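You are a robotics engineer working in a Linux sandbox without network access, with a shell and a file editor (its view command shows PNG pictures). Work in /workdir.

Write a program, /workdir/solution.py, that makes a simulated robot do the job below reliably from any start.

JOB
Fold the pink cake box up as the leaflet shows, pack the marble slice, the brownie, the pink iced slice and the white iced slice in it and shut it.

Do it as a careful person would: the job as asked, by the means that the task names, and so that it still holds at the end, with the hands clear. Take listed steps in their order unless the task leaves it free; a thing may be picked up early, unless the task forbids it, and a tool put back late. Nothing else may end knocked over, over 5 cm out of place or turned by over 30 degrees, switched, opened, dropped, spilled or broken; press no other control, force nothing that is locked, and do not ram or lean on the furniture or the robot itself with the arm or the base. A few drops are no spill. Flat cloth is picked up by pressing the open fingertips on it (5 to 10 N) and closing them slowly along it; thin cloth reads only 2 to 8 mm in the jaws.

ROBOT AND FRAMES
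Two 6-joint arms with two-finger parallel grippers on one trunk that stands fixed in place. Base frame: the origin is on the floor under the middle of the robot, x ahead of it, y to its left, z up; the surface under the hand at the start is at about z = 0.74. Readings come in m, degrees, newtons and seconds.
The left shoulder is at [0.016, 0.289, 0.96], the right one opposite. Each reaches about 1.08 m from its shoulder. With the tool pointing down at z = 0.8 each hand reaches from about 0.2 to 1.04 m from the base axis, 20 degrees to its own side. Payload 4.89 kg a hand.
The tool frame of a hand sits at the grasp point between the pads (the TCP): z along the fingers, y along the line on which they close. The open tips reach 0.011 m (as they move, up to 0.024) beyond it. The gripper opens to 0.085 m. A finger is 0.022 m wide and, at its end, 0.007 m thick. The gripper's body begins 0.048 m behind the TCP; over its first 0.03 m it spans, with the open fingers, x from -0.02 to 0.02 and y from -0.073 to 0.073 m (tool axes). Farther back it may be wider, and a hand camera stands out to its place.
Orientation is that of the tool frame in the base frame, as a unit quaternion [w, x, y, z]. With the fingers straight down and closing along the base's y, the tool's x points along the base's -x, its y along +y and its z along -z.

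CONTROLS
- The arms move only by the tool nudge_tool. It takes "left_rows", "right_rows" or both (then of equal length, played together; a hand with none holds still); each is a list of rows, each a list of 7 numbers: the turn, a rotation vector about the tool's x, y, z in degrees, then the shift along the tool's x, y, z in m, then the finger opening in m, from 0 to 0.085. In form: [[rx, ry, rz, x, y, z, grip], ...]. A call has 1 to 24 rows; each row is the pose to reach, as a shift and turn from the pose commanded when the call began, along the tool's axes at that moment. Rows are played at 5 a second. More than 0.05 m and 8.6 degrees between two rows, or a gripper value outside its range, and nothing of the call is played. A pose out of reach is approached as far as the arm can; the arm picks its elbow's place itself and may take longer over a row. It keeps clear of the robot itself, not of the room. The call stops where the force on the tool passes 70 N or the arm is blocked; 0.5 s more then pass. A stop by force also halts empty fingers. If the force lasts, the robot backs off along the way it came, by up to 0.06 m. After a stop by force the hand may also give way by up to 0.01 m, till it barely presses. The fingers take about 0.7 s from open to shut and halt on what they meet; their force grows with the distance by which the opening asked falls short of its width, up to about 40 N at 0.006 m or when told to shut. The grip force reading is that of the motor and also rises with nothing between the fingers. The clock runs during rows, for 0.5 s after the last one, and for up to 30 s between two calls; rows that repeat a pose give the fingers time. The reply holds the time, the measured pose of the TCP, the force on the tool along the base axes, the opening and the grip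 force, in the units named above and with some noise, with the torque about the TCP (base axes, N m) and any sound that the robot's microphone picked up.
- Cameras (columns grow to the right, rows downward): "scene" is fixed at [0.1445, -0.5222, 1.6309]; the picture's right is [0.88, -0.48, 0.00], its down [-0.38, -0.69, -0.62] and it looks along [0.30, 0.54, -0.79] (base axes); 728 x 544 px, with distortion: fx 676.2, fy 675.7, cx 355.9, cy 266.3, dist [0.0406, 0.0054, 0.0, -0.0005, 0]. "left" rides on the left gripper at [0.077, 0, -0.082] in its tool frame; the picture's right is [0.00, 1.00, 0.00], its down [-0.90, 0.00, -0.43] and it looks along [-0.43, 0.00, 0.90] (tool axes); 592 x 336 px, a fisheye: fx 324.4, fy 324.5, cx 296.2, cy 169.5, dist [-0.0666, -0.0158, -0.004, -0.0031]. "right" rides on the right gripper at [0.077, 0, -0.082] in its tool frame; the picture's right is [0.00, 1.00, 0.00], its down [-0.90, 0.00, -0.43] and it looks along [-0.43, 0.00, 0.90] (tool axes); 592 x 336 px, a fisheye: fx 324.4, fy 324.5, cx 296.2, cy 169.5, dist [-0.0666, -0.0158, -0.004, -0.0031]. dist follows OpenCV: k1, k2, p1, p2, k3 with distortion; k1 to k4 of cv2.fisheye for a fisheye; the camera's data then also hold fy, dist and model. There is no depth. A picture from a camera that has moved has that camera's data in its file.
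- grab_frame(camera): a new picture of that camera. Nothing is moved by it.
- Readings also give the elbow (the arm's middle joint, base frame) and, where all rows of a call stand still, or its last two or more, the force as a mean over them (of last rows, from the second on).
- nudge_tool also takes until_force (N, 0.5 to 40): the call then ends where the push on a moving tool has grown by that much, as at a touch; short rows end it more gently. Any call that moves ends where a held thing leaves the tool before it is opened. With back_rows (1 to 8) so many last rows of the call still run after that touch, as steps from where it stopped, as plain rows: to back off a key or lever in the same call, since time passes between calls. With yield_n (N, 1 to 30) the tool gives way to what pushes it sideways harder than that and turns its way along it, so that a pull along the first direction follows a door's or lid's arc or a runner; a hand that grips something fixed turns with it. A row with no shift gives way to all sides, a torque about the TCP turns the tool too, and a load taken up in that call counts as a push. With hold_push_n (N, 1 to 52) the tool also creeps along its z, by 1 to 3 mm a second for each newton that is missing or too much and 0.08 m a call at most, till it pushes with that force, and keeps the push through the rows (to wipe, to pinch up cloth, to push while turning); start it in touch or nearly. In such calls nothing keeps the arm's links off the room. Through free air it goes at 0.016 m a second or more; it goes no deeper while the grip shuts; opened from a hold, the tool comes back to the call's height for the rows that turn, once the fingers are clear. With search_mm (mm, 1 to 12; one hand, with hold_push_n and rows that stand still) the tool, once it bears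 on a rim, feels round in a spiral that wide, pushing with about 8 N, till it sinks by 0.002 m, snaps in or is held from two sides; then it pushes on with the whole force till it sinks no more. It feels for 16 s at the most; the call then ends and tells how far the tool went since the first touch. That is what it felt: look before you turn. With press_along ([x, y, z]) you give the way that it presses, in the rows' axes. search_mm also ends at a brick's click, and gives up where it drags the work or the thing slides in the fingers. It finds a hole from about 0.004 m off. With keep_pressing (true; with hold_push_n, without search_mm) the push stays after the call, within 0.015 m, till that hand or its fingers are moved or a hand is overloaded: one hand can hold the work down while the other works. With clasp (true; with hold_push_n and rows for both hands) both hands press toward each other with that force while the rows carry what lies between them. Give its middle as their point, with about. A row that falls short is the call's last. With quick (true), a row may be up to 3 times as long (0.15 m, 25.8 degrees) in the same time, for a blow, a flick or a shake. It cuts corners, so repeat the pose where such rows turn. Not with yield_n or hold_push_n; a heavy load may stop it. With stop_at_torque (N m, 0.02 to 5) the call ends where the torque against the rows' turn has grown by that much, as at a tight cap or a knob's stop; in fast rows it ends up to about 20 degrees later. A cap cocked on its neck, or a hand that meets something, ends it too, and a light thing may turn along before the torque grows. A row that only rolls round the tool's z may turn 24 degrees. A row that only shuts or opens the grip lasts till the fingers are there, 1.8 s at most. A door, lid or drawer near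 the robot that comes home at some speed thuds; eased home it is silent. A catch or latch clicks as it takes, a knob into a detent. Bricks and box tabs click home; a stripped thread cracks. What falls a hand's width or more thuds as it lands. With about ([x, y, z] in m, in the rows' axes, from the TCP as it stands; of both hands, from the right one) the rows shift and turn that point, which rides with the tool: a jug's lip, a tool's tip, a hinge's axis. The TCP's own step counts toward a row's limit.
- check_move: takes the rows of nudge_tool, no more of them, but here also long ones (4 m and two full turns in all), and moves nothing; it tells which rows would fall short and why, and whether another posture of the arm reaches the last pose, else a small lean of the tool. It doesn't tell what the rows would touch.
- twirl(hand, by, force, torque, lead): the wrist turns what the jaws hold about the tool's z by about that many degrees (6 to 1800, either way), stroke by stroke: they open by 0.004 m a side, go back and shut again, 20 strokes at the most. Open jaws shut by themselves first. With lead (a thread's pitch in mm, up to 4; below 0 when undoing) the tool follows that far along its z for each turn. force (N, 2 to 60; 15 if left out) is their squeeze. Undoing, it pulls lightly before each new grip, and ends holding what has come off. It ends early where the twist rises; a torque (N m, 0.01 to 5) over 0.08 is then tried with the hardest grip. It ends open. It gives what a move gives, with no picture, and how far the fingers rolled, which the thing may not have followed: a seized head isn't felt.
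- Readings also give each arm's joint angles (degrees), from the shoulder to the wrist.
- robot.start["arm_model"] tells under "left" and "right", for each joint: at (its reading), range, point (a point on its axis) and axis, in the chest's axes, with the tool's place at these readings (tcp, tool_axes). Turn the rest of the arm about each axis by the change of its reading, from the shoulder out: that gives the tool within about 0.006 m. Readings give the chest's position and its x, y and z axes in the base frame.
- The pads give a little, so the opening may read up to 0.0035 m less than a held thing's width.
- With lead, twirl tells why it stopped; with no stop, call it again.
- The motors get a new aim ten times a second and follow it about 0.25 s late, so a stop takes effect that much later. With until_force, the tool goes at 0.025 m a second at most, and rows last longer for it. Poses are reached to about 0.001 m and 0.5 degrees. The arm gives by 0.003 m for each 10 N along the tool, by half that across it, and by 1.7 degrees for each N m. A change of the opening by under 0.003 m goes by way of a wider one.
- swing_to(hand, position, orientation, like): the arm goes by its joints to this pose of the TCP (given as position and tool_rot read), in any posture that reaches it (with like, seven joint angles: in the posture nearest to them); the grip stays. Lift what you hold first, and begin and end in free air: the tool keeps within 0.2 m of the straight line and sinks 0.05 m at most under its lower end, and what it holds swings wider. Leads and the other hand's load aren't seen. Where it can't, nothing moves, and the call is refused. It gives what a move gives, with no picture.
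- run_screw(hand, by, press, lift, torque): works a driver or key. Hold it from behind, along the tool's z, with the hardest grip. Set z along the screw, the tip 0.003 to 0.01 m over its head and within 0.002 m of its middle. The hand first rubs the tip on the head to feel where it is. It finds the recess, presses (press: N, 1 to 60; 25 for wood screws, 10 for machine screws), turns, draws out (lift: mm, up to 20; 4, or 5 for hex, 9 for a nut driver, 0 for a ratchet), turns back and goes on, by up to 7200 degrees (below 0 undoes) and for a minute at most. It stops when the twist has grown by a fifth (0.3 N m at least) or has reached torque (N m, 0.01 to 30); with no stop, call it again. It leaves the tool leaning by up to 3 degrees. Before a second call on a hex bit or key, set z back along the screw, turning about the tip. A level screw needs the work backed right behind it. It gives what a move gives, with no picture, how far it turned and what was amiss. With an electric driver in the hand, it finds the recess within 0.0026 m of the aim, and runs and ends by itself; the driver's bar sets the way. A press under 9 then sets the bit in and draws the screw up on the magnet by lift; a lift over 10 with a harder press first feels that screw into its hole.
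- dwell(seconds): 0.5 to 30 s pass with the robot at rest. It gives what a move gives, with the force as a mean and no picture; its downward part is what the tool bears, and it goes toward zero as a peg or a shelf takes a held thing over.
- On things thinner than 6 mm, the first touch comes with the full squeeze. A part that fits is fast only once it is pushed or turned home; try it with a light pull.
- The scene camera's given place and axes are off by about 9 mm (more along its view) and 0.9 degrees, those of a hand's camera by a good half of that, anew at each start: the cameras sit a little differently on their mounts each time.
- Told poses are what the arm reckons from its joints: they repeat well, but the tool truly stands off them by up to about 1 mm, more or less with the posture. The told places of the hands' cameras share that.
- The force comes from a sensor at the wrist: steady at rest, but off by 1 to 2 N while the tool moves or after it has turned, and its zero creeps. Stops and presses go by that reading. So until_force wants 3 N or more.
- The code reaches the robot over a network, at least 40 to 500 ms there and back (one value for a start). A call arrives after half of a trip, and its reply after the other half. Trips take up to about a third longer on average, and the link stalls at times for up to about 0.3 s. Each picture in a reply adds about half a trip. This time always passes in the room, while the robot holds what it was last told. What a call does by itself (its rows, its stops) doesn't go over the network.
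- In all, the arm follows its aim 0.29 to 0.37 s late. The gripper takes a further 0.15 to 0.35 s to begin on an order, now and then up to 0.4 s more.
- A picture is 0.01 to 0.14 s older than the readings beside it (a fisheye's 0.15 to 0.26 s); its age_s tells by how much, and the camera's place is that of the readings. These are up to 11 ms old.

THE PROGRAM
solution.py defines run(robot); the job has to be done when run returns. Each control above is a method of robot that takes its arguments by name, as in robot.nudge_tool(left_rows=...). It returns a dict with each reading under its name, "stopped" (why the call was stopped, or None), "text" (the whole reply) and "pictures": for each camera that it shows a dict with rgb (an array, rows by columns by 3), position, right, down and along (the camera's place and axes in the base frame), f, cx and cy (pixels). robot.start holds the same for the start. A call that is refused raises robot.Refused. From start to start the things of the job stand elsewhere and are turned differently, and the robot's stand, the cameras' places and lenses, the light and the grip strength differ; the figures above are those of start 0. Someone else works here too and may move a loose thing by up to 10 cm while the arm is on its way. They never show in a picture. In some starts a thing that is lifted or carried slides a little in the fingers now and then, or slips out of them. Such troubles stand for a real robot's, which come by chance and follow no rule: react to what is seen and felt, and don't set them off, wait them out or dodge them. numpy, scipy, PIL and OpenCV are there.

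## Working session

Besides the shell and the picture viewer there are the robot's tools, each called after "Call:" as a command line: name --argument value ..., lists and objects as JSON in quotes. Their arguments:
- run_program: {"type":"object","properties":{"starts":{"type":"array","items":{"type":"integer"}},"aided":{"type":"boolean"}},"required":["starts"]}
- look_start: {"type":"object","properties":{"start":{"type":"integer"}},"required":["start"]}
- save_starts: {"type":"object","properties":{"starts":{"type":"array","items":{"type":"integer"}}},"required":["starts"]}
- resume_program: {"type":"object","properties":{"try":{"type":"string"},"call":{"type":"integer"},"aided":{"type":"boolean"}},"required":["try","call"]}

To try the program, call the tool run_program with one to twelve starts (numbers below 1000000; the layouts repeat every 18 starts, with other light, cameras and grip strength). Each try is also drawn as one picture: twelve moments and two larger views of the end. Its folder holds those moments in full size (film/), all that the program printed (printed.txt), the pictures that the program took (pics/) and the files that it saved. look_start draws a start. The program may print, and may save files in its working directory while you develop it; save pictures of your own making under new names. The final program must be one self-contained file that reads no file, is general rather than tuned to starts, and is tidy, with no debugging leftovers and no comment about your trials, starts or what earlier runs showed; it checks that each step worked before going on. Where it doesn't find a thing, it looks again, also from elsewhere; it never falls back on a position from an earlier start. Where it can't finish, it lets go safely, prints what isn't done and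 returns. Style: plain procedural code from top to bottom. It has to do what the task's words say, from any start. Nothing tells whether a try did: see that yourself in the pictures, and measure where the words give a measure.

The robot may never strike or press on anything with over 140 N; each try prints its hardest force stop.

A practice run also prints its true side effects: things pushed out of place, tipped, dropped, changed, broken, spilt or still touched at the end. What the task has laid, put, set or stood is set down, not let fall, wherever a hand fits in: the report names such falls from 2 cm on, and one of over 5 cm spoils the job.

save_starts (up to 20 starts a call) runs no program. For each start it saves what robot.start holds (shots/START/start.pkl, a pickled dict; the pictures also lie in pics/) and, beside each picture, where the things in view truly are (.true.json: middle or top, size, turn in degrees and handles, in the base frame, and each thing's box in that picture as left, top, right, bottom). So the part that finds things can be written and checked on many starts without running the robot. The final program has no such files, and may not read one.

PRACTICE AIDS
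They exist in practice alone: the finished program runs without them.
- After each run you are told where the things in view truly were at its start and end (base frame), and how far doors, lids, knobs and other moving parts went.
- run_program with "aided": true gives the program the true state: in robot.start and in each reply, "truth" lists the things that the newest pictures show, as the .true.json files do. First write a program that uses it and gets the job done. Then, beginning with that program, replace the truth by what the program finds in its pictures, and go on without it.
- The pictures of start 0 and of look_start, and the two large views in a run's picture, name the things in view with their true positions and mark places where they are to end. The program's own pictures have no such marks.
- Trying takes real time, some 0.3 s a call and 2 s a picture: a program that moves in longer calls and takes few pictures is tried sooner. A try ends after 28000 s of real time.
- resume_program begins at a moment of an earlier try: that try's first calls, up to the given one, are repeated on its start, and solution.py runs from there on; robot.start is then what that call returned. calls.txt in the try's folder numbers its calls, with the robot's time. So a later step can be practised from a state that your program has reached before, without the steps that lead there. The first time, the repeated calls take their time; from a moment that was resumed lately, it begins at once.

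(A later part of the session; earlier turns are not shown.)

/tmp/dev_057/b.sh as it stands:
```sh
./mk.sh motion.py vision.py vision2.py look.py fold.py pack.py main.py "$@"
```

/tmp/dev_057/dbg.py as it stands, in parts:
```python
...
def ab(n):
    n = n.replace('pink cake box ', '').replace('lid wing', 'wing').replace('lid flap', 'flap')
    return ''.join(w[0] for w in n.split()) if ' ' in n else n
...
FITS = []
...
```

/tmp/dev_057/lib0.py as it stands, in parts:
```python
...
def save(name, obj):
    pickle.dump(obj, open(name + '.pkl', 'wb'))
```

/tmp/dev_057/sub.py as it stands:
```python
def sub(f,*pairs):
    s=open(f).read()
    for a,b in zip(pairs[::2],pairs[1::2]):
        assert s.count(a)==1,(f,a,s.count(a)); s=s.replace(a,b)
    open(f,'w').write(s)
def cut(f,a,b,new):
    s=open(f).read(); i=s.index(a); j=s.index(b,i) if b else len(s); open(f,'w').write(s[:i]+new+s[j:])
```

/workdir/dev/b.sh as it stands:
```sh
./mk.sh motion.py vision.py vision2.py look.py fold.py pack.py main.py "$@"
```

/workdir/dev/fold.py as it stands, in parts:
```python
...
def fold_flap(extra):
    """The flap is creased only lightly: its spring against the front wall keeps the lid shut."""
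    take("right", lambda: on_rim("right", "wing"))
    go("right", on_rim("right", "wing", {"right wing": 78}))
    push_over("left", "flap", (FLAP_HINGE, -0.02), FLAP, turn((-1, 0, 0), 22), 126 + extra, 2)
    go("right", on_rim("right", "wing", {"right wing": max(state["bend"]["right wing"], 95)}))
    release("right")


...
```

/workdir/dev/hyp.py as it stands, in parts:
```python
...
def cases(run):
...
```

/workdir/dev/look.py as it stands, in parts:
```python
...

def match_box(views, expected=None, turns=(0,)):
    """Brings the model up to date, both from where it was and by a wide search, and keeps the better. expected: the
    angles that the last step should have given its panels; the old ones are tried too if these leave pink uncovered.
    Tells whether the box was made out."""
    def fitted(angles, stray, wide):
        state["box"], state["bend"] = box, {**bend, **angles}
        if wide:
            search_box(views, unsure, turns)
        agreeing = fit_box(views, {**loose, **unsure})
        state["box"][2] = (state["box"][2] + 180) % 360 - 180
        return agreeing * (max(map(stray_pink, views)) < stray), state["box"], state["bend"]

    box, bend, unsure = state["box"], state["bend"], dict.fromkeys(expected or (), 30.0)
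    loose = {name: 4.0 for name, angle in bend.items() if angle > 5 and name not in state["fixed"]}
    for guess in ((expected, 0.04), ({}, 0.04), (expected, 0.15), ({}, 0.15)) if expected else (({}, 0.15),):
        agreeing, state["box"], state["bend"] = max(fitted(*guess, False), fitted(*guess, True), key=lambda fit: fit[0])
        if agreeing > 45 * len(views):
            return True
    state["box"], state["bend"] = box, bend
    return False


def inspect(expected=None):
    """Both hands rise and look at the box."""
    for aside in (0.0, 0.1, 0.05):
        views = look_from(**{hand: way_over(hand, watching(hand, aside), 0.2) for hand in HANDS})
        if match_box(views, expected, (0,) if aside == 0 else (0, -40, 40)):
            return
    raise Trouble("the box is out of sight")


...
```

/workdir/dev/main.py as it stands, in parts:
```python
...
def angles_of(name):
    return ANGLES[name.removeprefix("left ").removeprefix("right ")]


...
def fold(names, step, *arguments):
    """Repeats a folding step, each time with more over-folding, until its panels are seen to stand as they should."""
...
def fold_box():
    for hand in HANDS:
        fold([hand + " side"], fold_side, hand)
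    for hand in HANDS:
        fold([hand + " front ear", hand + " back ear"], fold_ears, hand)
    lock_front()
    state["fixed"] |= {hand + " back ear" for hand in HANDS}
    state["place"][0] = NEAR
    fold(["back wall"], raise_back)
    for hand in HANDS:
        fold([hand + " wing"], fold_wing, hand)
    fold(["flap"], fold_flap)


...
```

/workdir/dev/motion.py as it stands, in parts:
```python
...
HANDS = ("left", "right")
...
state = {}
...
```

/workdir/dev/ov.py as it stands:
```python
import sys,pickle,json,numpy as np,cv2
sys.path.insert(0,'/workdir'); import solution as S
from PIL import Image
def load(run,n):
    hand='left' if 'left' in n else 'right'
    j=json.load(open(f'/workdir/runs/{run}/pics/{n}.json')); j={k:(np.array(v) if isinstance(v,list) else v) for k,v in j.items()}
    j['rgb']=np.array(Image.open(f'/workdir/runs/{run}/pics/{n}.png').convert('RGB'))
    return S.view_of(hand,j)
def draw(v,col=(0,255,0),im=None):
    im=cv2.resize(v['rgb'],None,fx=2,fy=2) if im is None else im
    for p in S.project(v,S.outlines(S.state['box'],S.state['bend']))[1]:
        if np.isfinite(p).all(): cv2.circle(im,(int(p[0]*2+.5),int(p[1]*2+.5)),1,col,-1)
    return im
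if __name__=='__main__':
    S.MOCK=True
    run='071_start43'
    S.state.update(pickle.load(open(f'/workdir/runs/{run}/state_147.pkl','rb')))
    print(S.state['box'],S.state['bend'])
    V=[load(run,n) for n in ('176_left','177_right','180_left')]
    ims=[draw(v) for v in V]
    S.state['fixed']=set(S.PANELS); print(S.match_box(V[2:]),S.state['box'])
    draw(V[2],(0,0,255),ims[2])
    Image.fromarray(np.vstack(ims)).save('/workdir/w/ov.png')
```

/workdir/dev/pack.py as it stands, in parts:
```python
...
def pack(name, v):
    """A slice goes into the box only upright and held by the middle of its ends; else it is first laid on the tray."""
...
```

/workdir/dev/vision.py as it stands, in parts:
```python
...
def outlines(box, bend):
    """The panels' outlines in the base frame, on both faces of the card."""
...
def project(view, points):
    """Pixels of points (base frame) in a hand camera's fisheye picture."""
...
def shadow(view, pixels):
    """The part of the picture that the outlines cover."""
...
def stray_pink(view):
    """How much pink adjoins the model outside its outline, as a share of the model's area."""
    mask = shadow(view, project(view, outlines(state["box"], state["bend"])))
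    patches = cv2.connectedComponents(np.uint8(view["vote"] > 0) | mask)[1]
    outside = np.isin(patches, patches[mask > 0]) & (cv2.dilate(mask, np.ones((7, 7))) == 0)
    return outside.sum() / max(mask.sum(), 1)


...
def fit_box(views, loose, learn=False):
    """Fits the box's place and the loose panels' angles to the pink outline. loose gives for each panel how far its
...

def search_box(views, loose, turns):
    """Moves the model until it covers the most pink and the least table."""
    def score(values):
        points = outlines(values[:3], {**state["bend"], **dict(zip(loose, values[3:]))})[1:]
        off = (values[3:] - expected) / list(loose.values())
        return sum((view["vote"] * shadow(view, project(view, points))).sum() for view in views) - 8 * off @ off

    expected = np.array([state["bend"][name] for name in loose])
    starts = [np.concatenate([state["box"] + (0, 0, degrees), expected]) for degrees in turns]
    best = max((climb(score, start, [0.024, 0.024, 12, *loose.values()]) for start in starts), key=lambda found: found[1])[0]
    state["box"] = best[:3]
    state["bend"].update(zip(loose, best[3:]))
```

```bash
cd /workdir/dev; cat > t65.py <<'E'
import sys,pickle,copy,numpy as np
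from ov import S,load,draw
from PIL import Image
S.MOCK=True; st=S.state; run='090_start65'
s0=pickle.load(open(f'/workdir/runs/{run}/state_177.pkl','rb'))
V=[load(run,n) for n in ('224_left','225_right')]
e={'right wing':94}; rows=[]
for wide in (0,1):
    st.clear(); st.update(copy.deepcopy(s0)); un=dict.fromkeys(e,30.); loose={k:4. for k,a in st['bend'].items() if a>5 and k not in st['fixed']}; st['bend'].update(e)
    if wide: S.search_box(V,un,(0,)); print('searched',st['bend']['right wing'])
    a=S.fit_box(V,{**loose,**un}); print(a,[S.stray_pink(v) for v in V],st['bend']['right wing'],[(v['vote']*S.shadow(v,S.project(v,S.outlines(st['box'],st['bend'])[1:]))).sum() for v in V])
    rows.append(np.hstack([draw(v)[:,200:1000] for v in V]))
rows.append(np.hstack([np.repeat(np.repeat(np.uint8(v['vote']*100+120),2,0),2,1)[:,200:1000,None].repeat(3,2) for v in V]))
Image.fromarray(np.vstack(rows)).resize((1066,1344)).save('/workdir/w/ov.png')
E
python3 t65.py
```

```text
575 [np.float64(0.015401736918460224), np.float64(0.04076743436946368)] 93.95264331961384 [np.float32(48144.0), np.float32(47745.0)]
searched 94.0
575 [np.float64(0.015401736918460224), np.float64(0.04076743436946368)] 93.95264331961384 [np.float32(48144.0), np.float32(47745.0)]
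```

View /workdir/w/ov.png

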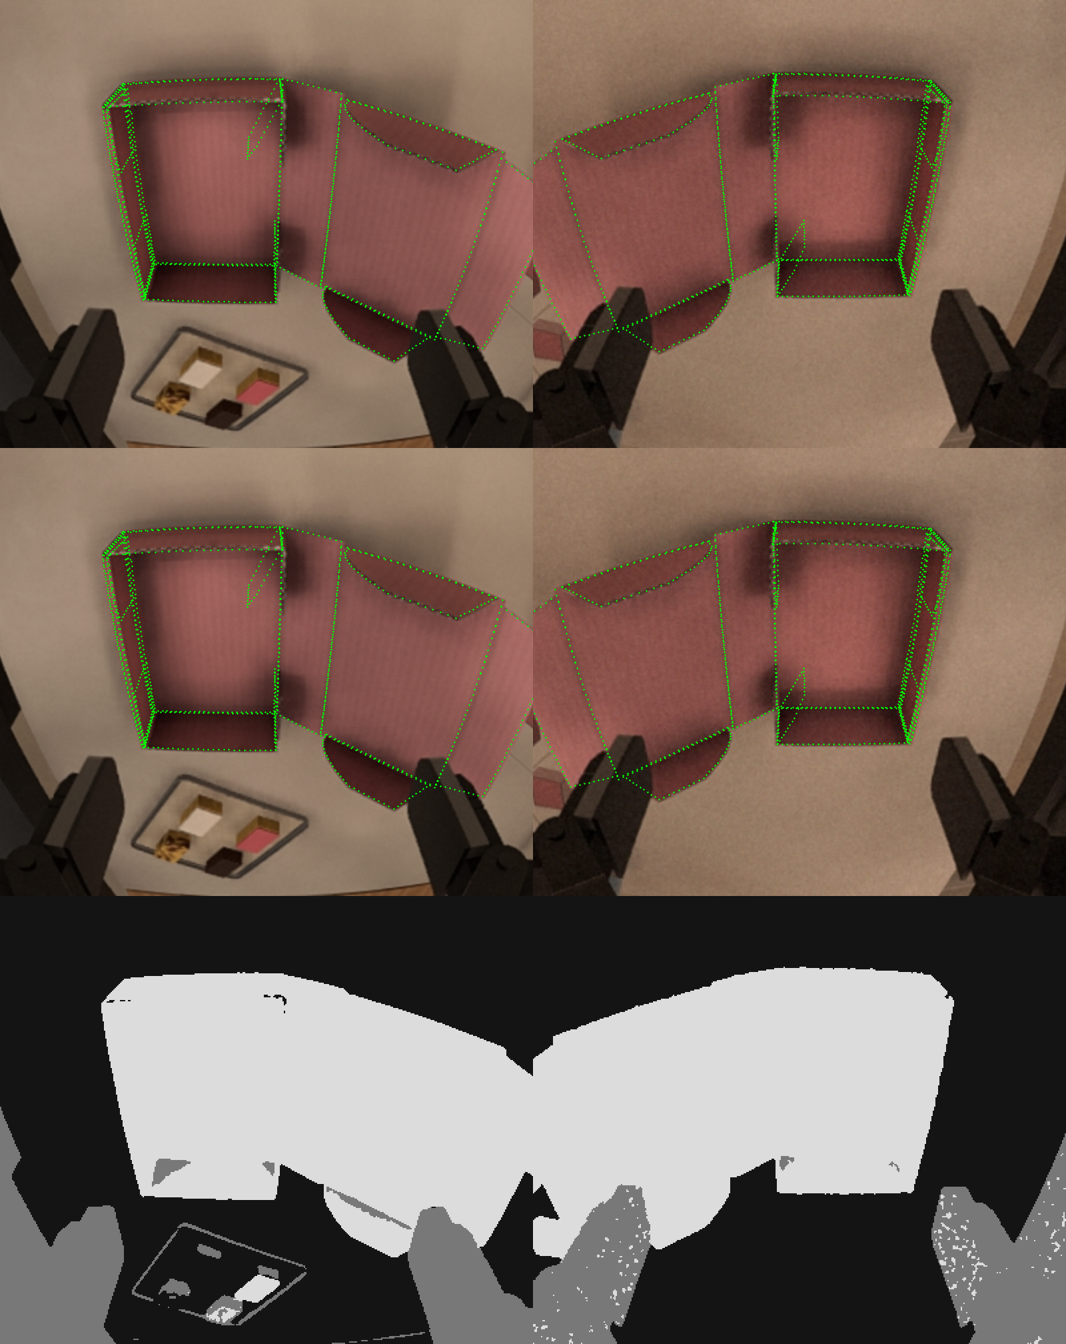

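```bash
cd /workdir/dev; nproc; grep -n "def search_box" vision*.py; cat > e.py <<'E'
from sub import sub,cut
import glob
f=[f for f in ('vision.py','vision2.py') if 'def search_box' in open(f).read()][0]
sub(f,'''def search_box(views, loose, turns):''','''def cover(views, box, bend):
    """How many pixels of pink the model covers, less those of the table."""
    points = outlines(box, bend)[1:]
    return sum((view["vote"] * shadow(view, project(view, points))).sum() for view in views)


def search_box(views, loose, turns):''',
'''        points = outlines(values[:3], {**state["bend"], **dict(zip(loose, values[3:]))})[1:]
''','',
'''return sum((view["vote"] * shadow(view, project(view, points))).sum() for view in views) - 8 * off @ off''',
'''return cover(views, values[:3], {**state["bend"], **dict(zip(loose, values[3:]))}) - 8 * off @ off''')
cut('look.py','def match_box(','def inspect(','''def match_box(views, expected=None, turns=(0,)):
    """Brings the model up to date, both from where it was and by a wide search, and keeps the better. expected: the
    angles that the last step should have given its panels; if these leave pink uncovered, the old ones are tried too.
    Tells whether the box was made out."""
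    def fitted(angles, wide):
        state["box"], state["bend"] = box, {**bend, **angles}
        if wide:
            search_box(views, unsure, turns)
        agreeing = fit_box(views, {**loose, **unsure})
        state["box"][2] = (state["box"][2] + 180) % 360 - 180
        stray = max(map(stray_pink, views))
        return agreeing * (stray < 0.15), stray, (state["box"], state["bend"])

    box, bend, unsure = state["box"], state["bend"], dict.fromkeys(expected or (), 30.0)
    loose = {name: 4.0 for name, angle in bend.items() if angle > 5 and name not in state["fixed"]}
    models = []
    for angles in (expected, {}) if expected else ({},):
        agreeing, stray, model = max(fitted(angles, False), fitted(angles, True), key=lambda fit: fit[0])
        if agreeing > 45 * len(views):
            models.append(model)
            if stray < 0.04:
                break
    state["box"], state["bend"] = max(models, key=lambda model: cover(views, *model), default=(box, bend))
    return bool(models)


''')
sub('main.py','''    state["fixed"] |= {hand + " back ear" for hand in HANDS}
''','''    for ear in (hand + " back ear" for hand in HANDS):
        state["bend"][ear] = angles_of(ear)[0]
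        state["fixed"].add(ear)
''')
E
python3 e.py; ./b.sh dbg.py; cat > hyp2.py <<'E'
import sys,copy,numpy as np
from hyp import cases,S,st
for run in sys.argv[1:]:
    out=[]; mx=0
    for n,s0,V,e,T in cases(run):
        st.clear(); st.update(copy.deepcopy(s0)); S.FITS.clear(); r=S.match_box(V,e); sp=max(map(S.stray_pink,V)); mx=max(mx,sp)
        T={k:T.get(S.ab(k),'?') for k in e}
        bad=[k for k in e if abs(st['bend'][k]-(e[k] if T[k]=='?' else float(T[k])))>10]
        if bad or not r or len(S.FITS)>2: out.append(f'{n}:{r} {S.FITS} stray {sp:.3f} '+' '.join(f'{S.ab(k)}={st["bend"][k]:.0f}({T[k]})' for k in e))
    print(run,'max stray %.3f'%mx,*['\n    '+o for o in out],flush=True)
E
cd ../runs; R=$(for r in 090_* 074_* 075_* 076_* 079_* 080_*; do [ -f $r/log.txt ] && echo $r; done); cd ../dev; export OMP_NUM_THREADS=1; time (echo "$R" | timeout 500 xargs -P $(nproc) -n1 python3 hyp2.py 2>&1 | cut -c1-170)
```

```text
2
vision.py:184:def search_box(views, loose, turns):
090_start59 max stray 0.024
090_start60 max stray 0.033 
    117:True [565, 566] stray 0.000 rfe=80(?) rbe=118(?)
090_start61 max stray 0.000
090_start62 max stray 0.032
090_start63 max stray 0.000 
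    92:True [587, 587] stray 0.000 lfe=79(?) lbe=100(?)
090_start64 max stray 0.000 
    92:True [595, 595] stray 0.000 lfe=82(?) lbe=100(?)
090_start65 max stray 0.041 
    93:True [582, 582] stray 0.000 lfe=79(?) lbe=114(?) 
    189:True [575, 575, 520, 575] stray 0.041 rw=94(?) 
    201:True [568, 568, 515, 568] stray 0.041 rw=99(?) 
    213:True [567, 567, 516, 567] stray 0.040 rw=102(?)
090_start66 max stray 0.000 
    117:True [559, 557] stray 0.000 rfe=80(?) rbe=101(?)
090_start67 max stray 0.000 
    108:True [567, 568] stray 0.000 rfe=82(?) rbe=108(?)
090_start68 max stray 0.000 
    92:True [591, 591] stray 0.000 lfe=80(?) lbe=104(?)
090_start69 max stray 0.000
090_start70 max stray 0.025 
    118:True [544, 543] stray 0.000 rfe=80(?) rbe=107(?)
074_start47 max stray 0.034 
    108:True [587, 585] stray 0.000 rfe=80(?) rbe=99(?)
074_start48 max stray 0.000 
    117:True [564, 565] stray 0.000 rfe=80(?) rbe=107(?)
074_start49 max stray 0.000 
    92:True [578, 577] stray 0.000 lfe=80(?) lbe=102(?) 
    108:True [552, 553] stray 0.000 rfe=80(?) rbe=107(?)
074_start50 max stray 0.000 
    92:True [589, 589] stray 0.000 lfe=80(?) lbe=98(?)
074_start51 max stray 0.000
074_start52 max stray 0.033 
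    92:True [590, 590] stray 0.000 lfe=81(?) lbe=98(?)
075_start21 max stray 0.009 
    186:True [753, 753] stray 0.000 fw=35(50) wt=83(17) iw=22(73) 
    255:True [552, 552] stray 0.000 bw=40(-2) 
    301:True [554, 554, 588, 587] stray 0.000 rw=-0(0)
075_start27 max stray 0.045 
    132:True [480, 482] stray 0.005 lfe=84(84) lbe=103(92) 
    145:True [518, 527] stray 0.006 lfe=91(84) lbe=1(97) 
    187:True [587, 587] stray 0.000 rfe=83(83) rbe=-40(95) 
    236:True [762, 763] stray 0.000 fw=38(51) wt=83(25) iw=21(75) 
    263:True [278, 363, 281, 363] stray 0.045 fw=17(46) wt=-18(22) iw=116(75) 
    300:True [488, 491] stray 0.000 fw=14(16) wt=25(29) iw=150(75) 
    328:True [492, 490] stray 0.003 fw=22(23) wt=19(29) iw=86(75)
075_start34 max stray 0.004 
    195:True [720, 728] stray 0.000 fw=31(50) wt=84(6) iw=59(61) 
    221:True [751, 757] stray 0.000 fw=33(50) wt=85(6) iw=62(61) 
    247:True [732, 736] stray 0.000 fw=41(51) wt=74(6) iw=97(61) 
    273:True [748, 748] stray 0.000 fw=41(51) wt=78(6) iw=63(61)
076_start27 max stray 0.000
079_start27 max stray 0.000
080_start21 max stray 0.053 
    131:True [534, 533] stray 0.005 lfe=87(81) lbe=134(94) 
    160:True [575, 575] stray 0.000 rfe=84(84) rbe=-40(95) 
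    268:True [546, 546] stray 0.000 bw=39(7) 
    314:True [543, 543, 576, 576] stray 0.000 rw=-0(0) 
    443:True [517, 390, 661, 618] stray 0.000 bw=42(44) lid=19(17) flap=69(70) 
    472:True [409, 408, 580, 622] stray 0.000 bw=42(44) lid=19(18) flap=70(70) 
    501:True [114, 115, 181, 211] stray 0.053 bw=-7(44) lid=73(20) flap=-12(75)
080_start30 max stray 0.016 
    207:True [522, 517] stray 0.000 fw=47(50) wt=16(3) iw=50(60) 
    276:True [538, 557] stray 0.000 lw=67(81) 
    310:True [577, 580] stray 0.016 rw=64(82) 
    448:True [559, 412, 416, 671] stray 0.000 bw=45(38) lid=33(33) flap=71(70)
080_start34 max stray 0.023 
    187:True [526, 624] stray 0.000 fw=10(10) wt=-16(4) iw=52(33) 
    253:True [522, 522] stray 0.019 bw=40(26) 
    265:True [490, 491, 526, 526] stray 0.019 lw=2(1) 
    420:True [484, 413, 655, 692] stray 0.000 bw=45(46) lid=31(30) flap=71(70)
real	2m39.341s
user	2m34.837s
sys	0m2.751s
```

```bash
cd /workdir/runs; for r in 090_* 074_* 071_*; do grep -h "MATCH 2" $r/log.txt | grep -v "fw=" | grep -E "[lr]be=" | awk '{s="";for(i=1;i<=NF;i++) if($i~/^(ls|rs|lfe|rfe|lbe|rbe)=/){sub(/\(.*/,"",$i); s=s" "$i}; print s}' | tail -1; done | sort -t= -k4 -n | tr '\n' ';'; echo; cd ../dev; ./pk.sh ../runs/090_start6[0-4] 2>/dev/null | head -20; cat pk.sh sm.sh
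```

```text
 ls=84 lfe=79 lbe=92 rs=85 rfe=81 rbe=95; ls=85 lfe=80 lbe=92 rs=84 rfe=80 rbe=99; ls=83 lfe=80 lbe=95 rs=85 rfe=80 rbe=106; ls=84 lfe=80 lbe=96 rs=86 rfe=80 rbe=106; ls=85 lfe=81 lbe=96 rs=85 rfe=81 rbe=97; ls=86 lfe=80 lbe=96 rs=85 rfe=80 rbe=98; ls=85 lfe=80 lbe=98 rs=85 rfe=82 rbe=95; ls=85 lfe=81 lbe=98 rs=85 rfe=81 rbe=92; ls=85 lfe=81 lbe=98 rs=86 rfe=80 rbe=107; ls=84 lfe=80 lbe=99 rs=86 rfe=80 rbe=107; ls=85 lfe=82 lbe=99 rs=85 rfe=82 rbe=108; ls=86 lfe=80 lbe=99 rs=85 rfe=78 rbe=92; ls=85 lfe=80 lbe=100 rs=84 rfe=81 rbe=92; ls=85 lfe=81 lbe=100 rs=85 rfe=80 rbe=96; ls=86 lfe=79 lbe=101 rs=84 rfe=80 rbe=92; ls=86 lfe=82 lbe=101 rs=85 rfe=83 rbe=95; ls=85 lfe=80 lbe=105 rs=86 rfe=80 rbe=96; ls=84 lfe=80 lbe=106 rs=85 rfe=80 rbe=118; ls=85 lfe=79 lbe=107 rs=85 rfe=79 rbe=105; ls=85 lfe=81 lbe=107 rs=87 rfe=80 rbe=107; ls=85 lfe=79 lbe=114 rs=84 rfe=81 rbe=91; ls=85 lfe=79 lbe=115 rs=84 rfe=79 rbe=91; ls=86 lfe=79 lbe=116 rs=85 rfe=81 rbe=92; ls=86 lfe=80 lbe=118 rs=85 rfe=80 rbe=101;
== ../runs/090_start60 
 [56 peel the force on the tool  z] [74 peel the force on the tool  z0.3] [125 peel the force on the tool  z0.3] 215h0 P80 PLACE 230b0 234h0 P80 PLACE 249b0 253h0 P80 PLACE 268b0 272h0 P80 PLACE 287b0
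== ../runs/090_start61 
 [47 peel the force on the tool  z] [65 peel the force on the tool  z0.6] [116 peel the force on the tool  z0.5] [133 roll the held thing left th z22.2] 215h0 P80 PLACE 230b0 234h0 P79 PLACE 249b0 253h0 P80 PLACE 268b0 272h0 P80 PLACE 287b0
== ../runs/090_start62 
 [47 peel the force on the tool  z] [65 peel the force on the tool  z-1.2] [116 peel the force on the tool  z-1.2] [133 roll the held thing left th z20.7] 215h0 P80 PLACE 230b0 234h0 P80 PLACE 249b0 253h0 P80 PLACE 268b0 272h0 P80 PLACE 287b0
== ../runs/090_start63 
 [47 peel the force on the tool  z] [65 peel the force on the tool  z0.1] [116 peel the force on the tool  z0.1] 214h0 217h0 P79 PLACE 232b0 236h0 P80 PLACE 251b0 255h0 P80 PLACE 270b0 274h0 P80 PLACE 289b0
== ../runs/090_start64 
 [47 peel the force on the tool  z] [65 peel the force on the tool  z0.5] [116 peel the force on the tool  z0.4] [134 roll_front the held thing left th z14.8] 215h0 P80 PLACE 230b0 234h0 P80 PLACE 249b0 253h0 P80 PLACE 268b0 272h0 P80 PLACE 287b0
#!/bin/bash
for d in "$@"; do echo "== $d $(tail -1 ../runs/$d/printed.txt 2>/dev/null | cut -c1-200)"; python3 - "$d" <<'P'
import sys,re
out='';T={};cur=None;on=False
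for l in open(f'/workdir/runs/{sys.argv[1]}/log.txt'):
    w=l.split()
    for a,c,y,t in re.findall(r' (ms|brownie|pis|wis)=(\[.*?\])/(-?\d+)/t(\d+)',l): T[a[0]]=(eval(c),t)
    if w[0]=='DROP': out+=f'\n {w[1][0]} {w[-1]}:'; on=True
    elif w[0]=='PACKED': out+=' => '+' '.join(w[-3:]); on=False
    elif w[0]=='SLICE' and (on or 'DROP' not in out and 'reach' ):
        k=w[1][0]; r=re.search(r'(0\.\d+) (None|\[.*?\])',l); e=re.search(r'err (\[.*?\])',l)
        if r[1] in('0.04','0.03') or r[2]=='None' and r[1]!='0.22': out+=f' {n}'+{'0.04':'h','0.03':'b','0.14':'s'}[r[1]]+('-' if r[2]=='None' else f"{eval(r[2])[3]:.0f}"+(f"(t{T[k][1]} z{T[k][0][2]} e{(eval(e[1])[0]**2+eval(e[1])[1]**2)**.5:.0f})" if e and k in T else ''))
    elif w[0].isdigit():
        n=w[0]; f=w[1].split('/')[-1]
        if on or 'DROP' not in out:
            if 'STOP' in l and not(f=='set_down' and 'as much' in l): out+=f" [{n} {f} {re.search(r'STOP.(.{30})',l)[1][8:]} z{re.search(r'R.*?,.*?,(.*?)]',l)[1] if ' R[' in l else ''}]"
            if f!=cur and f in('pick_slice','lay_on_tray','place_slice'): out+=' '+{'pick_slice':'P'+re.search(r' g(\d+)',l)[1] if ' g' in l else 'P','lay_on_tray':'LAY','place_slice':'PLACE'}[f]
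            if f not in('box_stayed','set_down'): cur=f
print(out)
P
done
#!/bin/bash
# short summary of runs: stops, sounds, and the angles after each inspection
for d in "$@"; do echo "== $d $(cat ../runs/$d/printed.txt 2>/dev/null | tail -2 | cut -c1-200)"; python3 - "$d" <<'P'
import sys,re
last={};out=[];step=''
for l in open(f'/workdir/runs/{sys.argv[1]}/log.txt'):
    w=l.split()
    if w[0].isdigit():
        n=w[0]
        if 'STOP' in l and 'as much' not in l: out.append(f"\n  {n} {w[1]} "+re.search(r'STOP\(.*?\)',l)[0]+' '.join(re.findall(r'<.*?>',l))+'\n ')
        elif '<' in l: out.append(f"[{n} {w[1].split('/')[-1]} "+' '.join(re.findall(r'<(.*?)>',l))+']')
    elif w[0]=='BREAK': out.append(f'\n  BREAK@{n} {w[-1]}')
    elif w[0]=='MATCH' and w[1]=='2':
        A=dict((k,(int(a),t)) for k,a,t in re.findall(r'(\w+)=(-?\d+)\((.*?)\)',l))
        ch=[f"{k}={a}"+(f"({t})" if t!='?' and abs(int(t)-a)>3 else '') for k,(a,t) in A.items() if abs(last.get(k,0)-a)>4]
        last.update({k:a for k,(a,t) in A.items()})
        out.append(f"{n}:"+','.join(ch)+('' if w[2]=='True' else '!UNSEEN'))
    elif w[0]=='MATCH' and w[2]!='True': out.append(f'{n}:unseen1')
    elif w[0]=='SLICE' and 'None' in l: out.append(f'{n}:no-{w[1]}')
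print(' ',' '.join(out))
P
done
```

```bash
cd /workdir/dev; ./sm.sh $(cd ../runs; ls -d 090_*) | tr -d '\n' | sed 's/== /\n/g' | sed -E 's/STOP\([^)]*\)/STOP/g; s/ +/ /g; s/[0-9]+:(ls|rs|lfe|rfe|fw|lw|rw|flap)=[^ ]*//g; s/<[^>]*>//g; s/ +/ /g' | cut -c1-330; cat endpics.py | head -30; python3 endpics.py $(cd ../runs; ls -d 090_start{59,60,61,62,63,64})
```

```text
090_start59 31: 40: [142 latch_front heard: click,click] 163:bw=39 290: 311:bw=86,lid=92,flap=87
090_start60 31: 40: 49: 117:lbe=106,rfe=80,rbe=118 [152 latch_front heard: click,click] 173:bw=39 291: 312:bw=86,lid=93,flap=87
090_start61 31: 40: 133 roll_front/roll STOP [140 press_down heard: click,click] 157: 173:bw=39 291: 312:bw=86,lid=93,flap=87
090_start62 31: 40: 108:lbe=114,rfe=81,rbe=91 133 roll_front/roll STOP [143 latch_front heard: click,click] 157: 173:bw=39 291: 312:bw=86,lid=93,flap=87
090_start63 31: 40: [142 latch_front heard: click,click] 156: 172:bw=39 293: 314:bw=86,lid=93,flap=87
090_start64 31: 40: 134 fold_front/roll_front STOP [140 press_down heard: click,click] 157: 173:bw=39 291: 312:bw=86,lid=93,flap=87
090_start65 Stopped: the right wing did not stay in place. Not done: fold the box, pack the slices, shut the box. 31: 40: 135 fold_front/roll_front STOP [144 latch_front heard: click,click] 165:bw=38 213:
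090_start66 31: 40: 49: 117:lbe=118,rfe=80,rbe=101 [151 latch_front heard: click,click] 165: 181:bw=39 299: 320:bw=86,lid=93,flap=87
090_start67 31: 40: 108:lbe=99,rfe=82,rbe=108 133 roll_front/roll STOP [143 latch_front heard: click,click] 157: 173:bw=40 300: 321:bw=86,lid=93,flap=87
090_start68 27:unseen1 31: 40: 134 fold_front/roll_front STOP [143 latch_front heard: click,click] 157: 173:bw=39 234:no-brownie 297: 318:bw=86,lid=93,flap=87
090_start69 31: 40: 134 roll_front/roll STOP [141 press_down heard: click,click] 158: 174:bw=40 292: 313:bw=86,lid=93,flap=87
090_start70 31: 40: 49: 118:lbe=99,rfe=80,rbe=107 142 roll_front/roll STOP 144 roll_front/roll STOP [151 press_down heard: click,click] 175:bw=39 299: 320:bw=86,lid=93,flap=87
"""endpics.py RUN...: for each run, the left camera's last view of the open box, and both last views."""
import sys,glob,os,numpy as np,cv2
rows=[]
for run in sys.argv[1:]:
    F=sorted(glob.glob(f'/workdir/runs/{run}/pics/*.png'),key=lambda f:int(os.path.basename(f).split('_')[0]))
    N=[int(os.path.basename(f).split('_')[0]) for f in F]
    pairs=[i for i in range(1,len(F)) if N[i]==N[i-1]+1 and 'left' in F[i-1] and 'right' in F[i]]
    a,b=pairs[-2],pairs[-1]
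    ims=[cv2.imread(F[a-1])[20:290,60:460],cv2.imread(F[b-1])[20:290,60:460],cv2.resize(cv2.imread(sorted(glob.glob(f'/workdir/runs/{run}/film/*.png'))[-1]),(432,270))]
    cv2.putText(ims[0],run,(5,18),0,0.6,(0,255,255),2); rows.append(np.hstack(ims))
cv2.imwrite('/workdir/w/end.png',np.vstack(rows))
```

```bash
cd /workdir/dev; cat mk.sh; ./b.sh; sed -n '/^def find_slice/,/^def picture/p' ../solution.py; sed -n 26,46p ../solution.py; python3 -m pyflakes ../solution.py 2>&1 | head; awk '{ if (length($0)>m) m=length($0) } END {print m}' ../solution.py; python3 - <<'E'
import re,ast
s=open('/workdir/solution.py').read(); t=ast.parse(s)
names=[n.name for n in t.body if isinstance(n,(ast.FunctionDef,ast.ClassDef))]+[x.id for n in t.body if isinstance(n,ast.Assign) for tg in n.targets for x in ast.walk(tg) if isinstance(x,ast.Name)]
print('unused',[n for n in names if len(re.findall(r'\b'+n+r'\b',s))<2], 'blank runs',len(re.findall(r'\n{4,}',s)))
E
```

```text
#!/bin/sh
cd /workdir/dev; cat "$@" > ../solution.py
def find_slice(view, name, near, reach):
    """A slice within reach of near: x, y, degrees of its length, and 1 if it lies on its side or top, else 0. Or None.
    Its footprint is what looks like it both at its top's height and at the ground's, which leaves out its flanks."""
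    step, size, corner = 0.001, [2 * reach + 0.12] * 2, np.asarray(near[:2]) - reach - 0.06
    floor = TABLE + CARD if from_walls(near) < 0 else TRAY_FLOOR
    top, crumb, foot = likeness_to(name, view)
    foot, fits = from_above(view, cv2.morphologyEx(foot, cv2.MORPH_CLOSE, np.ones((7, 7))), corner, size, floor + 0.004, step), []
    for image, width, height, tumbled in ((top, SLICE_WIDTH, SLICE_HEIGHT, 0), (crumb, CRUMB_HEIGHT, SLICE_WIDTH, 1),
                                          (crumb, SLICE_WIDTH, SLICE_HEIGHT, 1)):
        likeness = np.nan_to_num(np.minimum(from_above(view, image, corner, size, floor + height, step), foot), nan=0.6)
        likeness = cv2.morphologyEx(likeness, cv2.MORPH_OPEN, cv2.getStructuringElement(cv2.MORPH_ELLIPSE, (13, 13)))
        for value, column, row, degrees in oblongs(likeness, np.array([SLICE_LENGTH, width]) / 2 / step, reach / step,
                                                   0.85 if tumbled else 0.55):
            fits.append((value - 0.03 * tumbled, corner[0] + column * step, corner[1] + row * step, degrees, tumbled))
    return np.array(max(fits)[1:]) if fits else None


def find_leaflet(view, y):
    """How far ahead the table is clear along this line: the x of the leaflet's foot, or None."""
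    step, first = 0.002, state["box"][0] + 0.25
    light = np.log(from_above(view, view["rgb"].astype(np.float32), (first, y - 0.12), (0.3, 0.24), TABLE, step) + 4)
    pink = cv2.dilate(np.nan_to_num(light @ PINKNESS), np.ones((5, 7))) > PINK
    lines = cv2.morphologyEx(np.nan_to_num(light[..., 1]), cv2.MORPH_BLACKHAT, np.ones((1, 9))) > 0.13
    share = cv2.dilate((lines & ~pink).astype(np.float32), np.ones((1, 5))).mean(axis=0)
    return first + step * (np.argmax(share > 0.25) + 2) if share.max() > 0.25 else None


def picture(hand):
WALL_TOP, INNER_WALL = 0.0045, 0.0522
LID, LID_HALF_WIDTH, WING, FLAP = 0.1223, 0.0925, 0.0445, 0.0448
LID_HINGE = HALF_DEPTH + WALL
FLAP_HINGE = LID_HINGE + LID
FRONT = ("front wall", "wall top", "inner wall")
END = {"front": -1.0, "back": 1.0}
PINKNESS, PINK = np.float32([1, -1.7, 0.7]), 0.17

# For each panel: the angle at which it comes to rest once folded, and the least and the most that will do.
ANGLES = {"side": (84, 80, 100), "front ear": (81, 68, 180), "back ear": (88, 78, 180), "front wall": (90, 82, 98),
          "wing": (94, 89, 112), "flap": (67, 52, 180), "back wall": (38, 30, 100)}
LOWEST_LID = 21

SLICES = ("marble slice", "brownie", "pink iced slice", "white iced slice")
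SLICE_LENGTH, SLICE_WIDTH, SLICE_HEIGHT, CRUMB_HEIGHT = 0.06, 0.034, 0.023, 0.02
TRAY_FLOOR, TRAY_HALF_LENGTH, TRAY_HALF_WIDTH = TABLE + 0.004, 0.105, 0.095
GRIP_HEIGHT, SQUEEZE, OVER_TRAY, OVER_WALL = 0.009, 0.003, 0.045, 0.072
KNUCKLES_CLEAR = 0.0105
TIPPING_LEAN, TIPPING_TURN = 63, 110

# Ways to grip a slice: the turn from its length, the shift from its middle and the opening.
python3.13: No module named pyflakes
138
unused ['run'] blank runs 1
```

View /workdir/w/end.png

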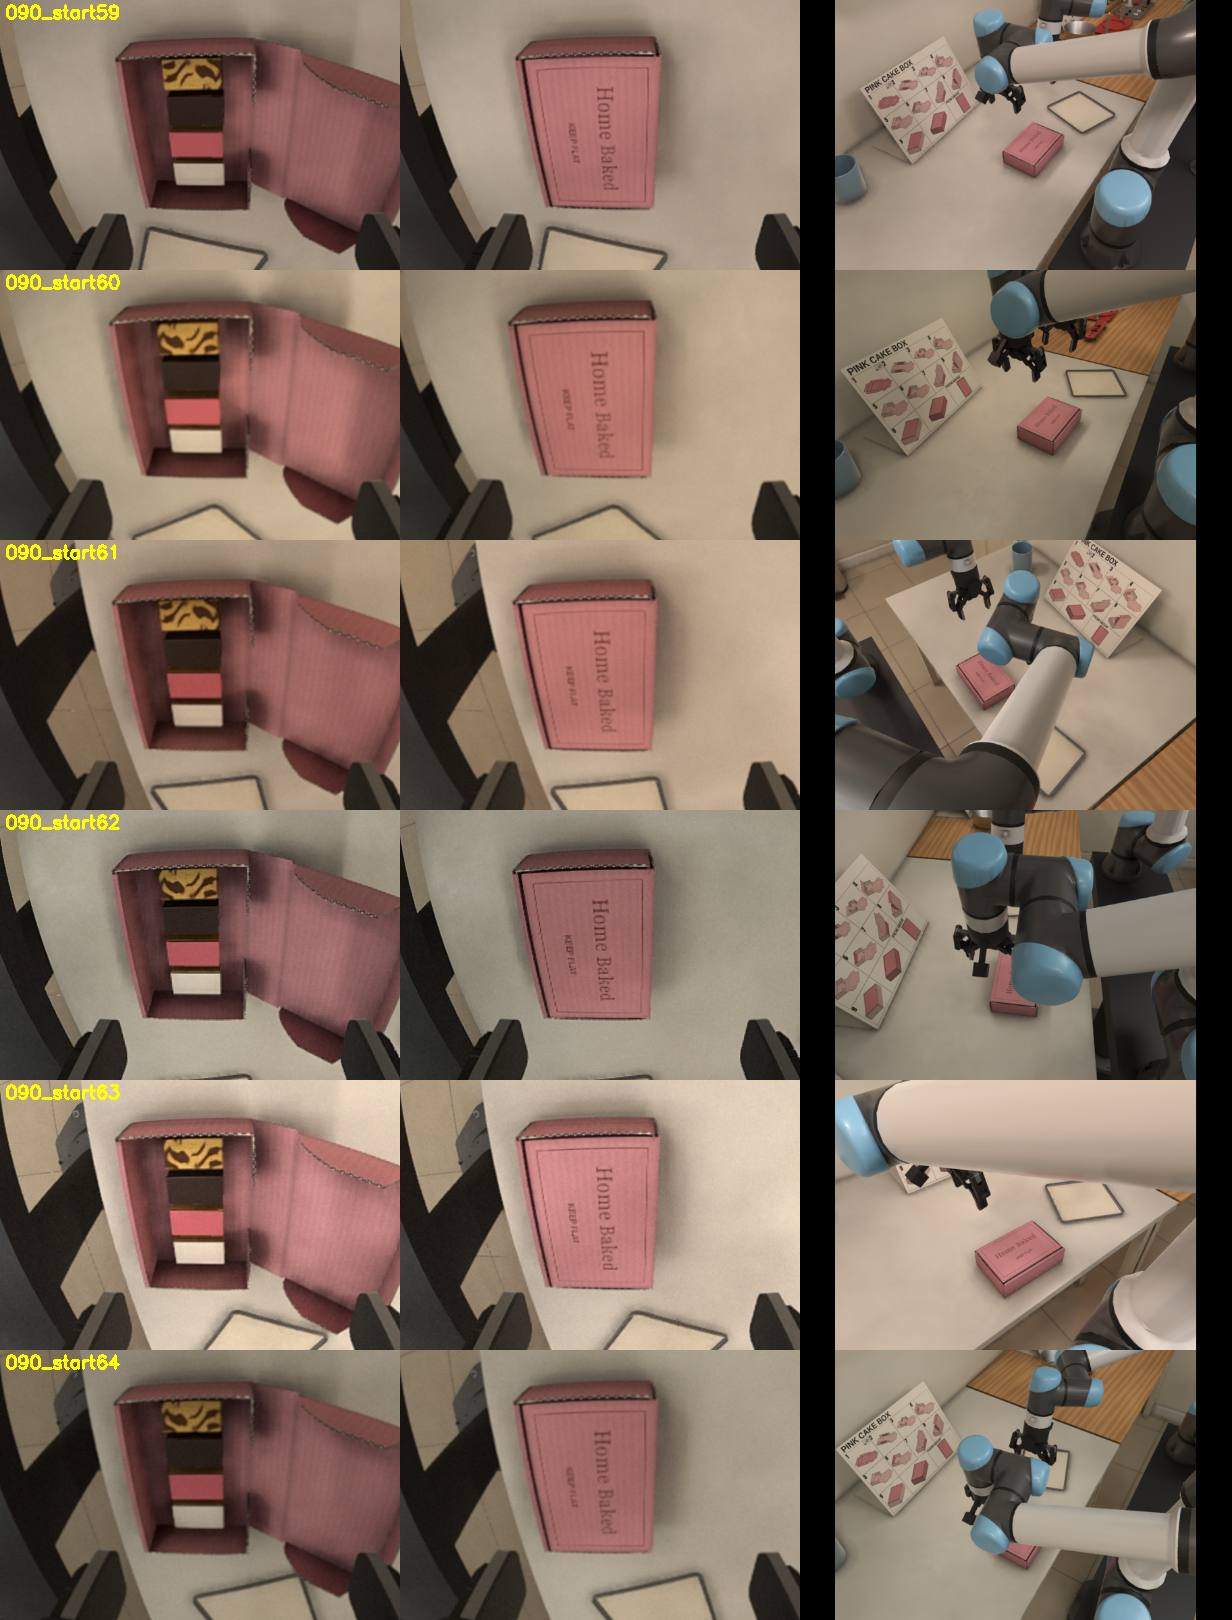

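```bash
cd /workdir/dev; ls; cat b.sh; grep -c '' ../solution.py; python3 - <<'E'
import re
s=open('/workdir/solution.py').read()
for m in re.finditer(r'\n{4,}',s): print(s[:m.start()].count('\n')+1, repr(s[m.start()-80:m.end()+80]))
E
```

```text
R0.pkl
_res.py
_x.py
b.sh
bad.py
base56.pkl
brk.py
cam.py
chk.py
dbg.py
dump.py
e.py
e1.py
e2.py
e3.py
e4.py
endpics.py
ev.py
fl.sh
fold.py
fold1.py
fold2.py
gen.py
grip_view.py
hyp.py
hyp2.py
inj.txt
lay.py
lg.sh
lib0.py
look.py
m1.py
m2.py
m2k.py
m3.py
m4.py
main.py
mk.sh
mk56.py
mkset.py
mock.py
mockrun.py
mont.py
motion.py
old
ov.py
pack.py
pic.py
pk.sh
res.py
rule.py
rule2.py
set.pkl
sm.sh
st1.py
st2.py
st3.py
sub.py
sv.py
t1.py
t10.py
t11.py
t12.py
t2.py
t3.py
t4.py
t5.py
t56.py
t6.py
t65.py
t7.py
t8.py
t9.py
v3.py
vision.py
vision2.py
./mk.sh motion.py vision.py vision2.py look.py fold.py pack.py main.py "$@"
1309
240 'hat is just above it, and keeps it so."""\n    press(hand, -UP, force, keep=True)\n\n\n\n\ndef panel(parent, hinge, out, corners):\n    """A panel of the flat blank: what i'
```

```bash
cd /workdir/dev; cat mk.sh; python3 - <<'E'
for f in 'motion.py vision.py vision2.py look.py fold.py pack.py main.py'.split():
    s=open(f).read()
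    print(f, repr(s[:30]), repr(s[-30:]))
E
```

```text
#!/bin/sh
cd /workdir/dev; cat "$@" > ../solution.py
motion.py 'import re\nfrom contextlib impo' 'and, -UP, force, keep=True)\n\n\n'
vision.py '\n\ndef panel(parent, hinge, out' '.update(zip(loose, best[3:]))\n'
vision2.py '\n\ndef from_above(view, image, ' ' share.max() > 0.25 else None\n'
look.py '\n\ndef picture(hand):\n    retur' 't made out")\n    return views\n'
fold.py '\n\ndef release(hand, opening=0.' '(state["aim"]["left"], 0.12))\n'
pack.py '\n\ndef grasping(place, height, ' 'he {name} is not in the box")\n'
main.py '\n\ndef let_go():\n    """Sets do' 'efused):\n            let_go()\n'
```

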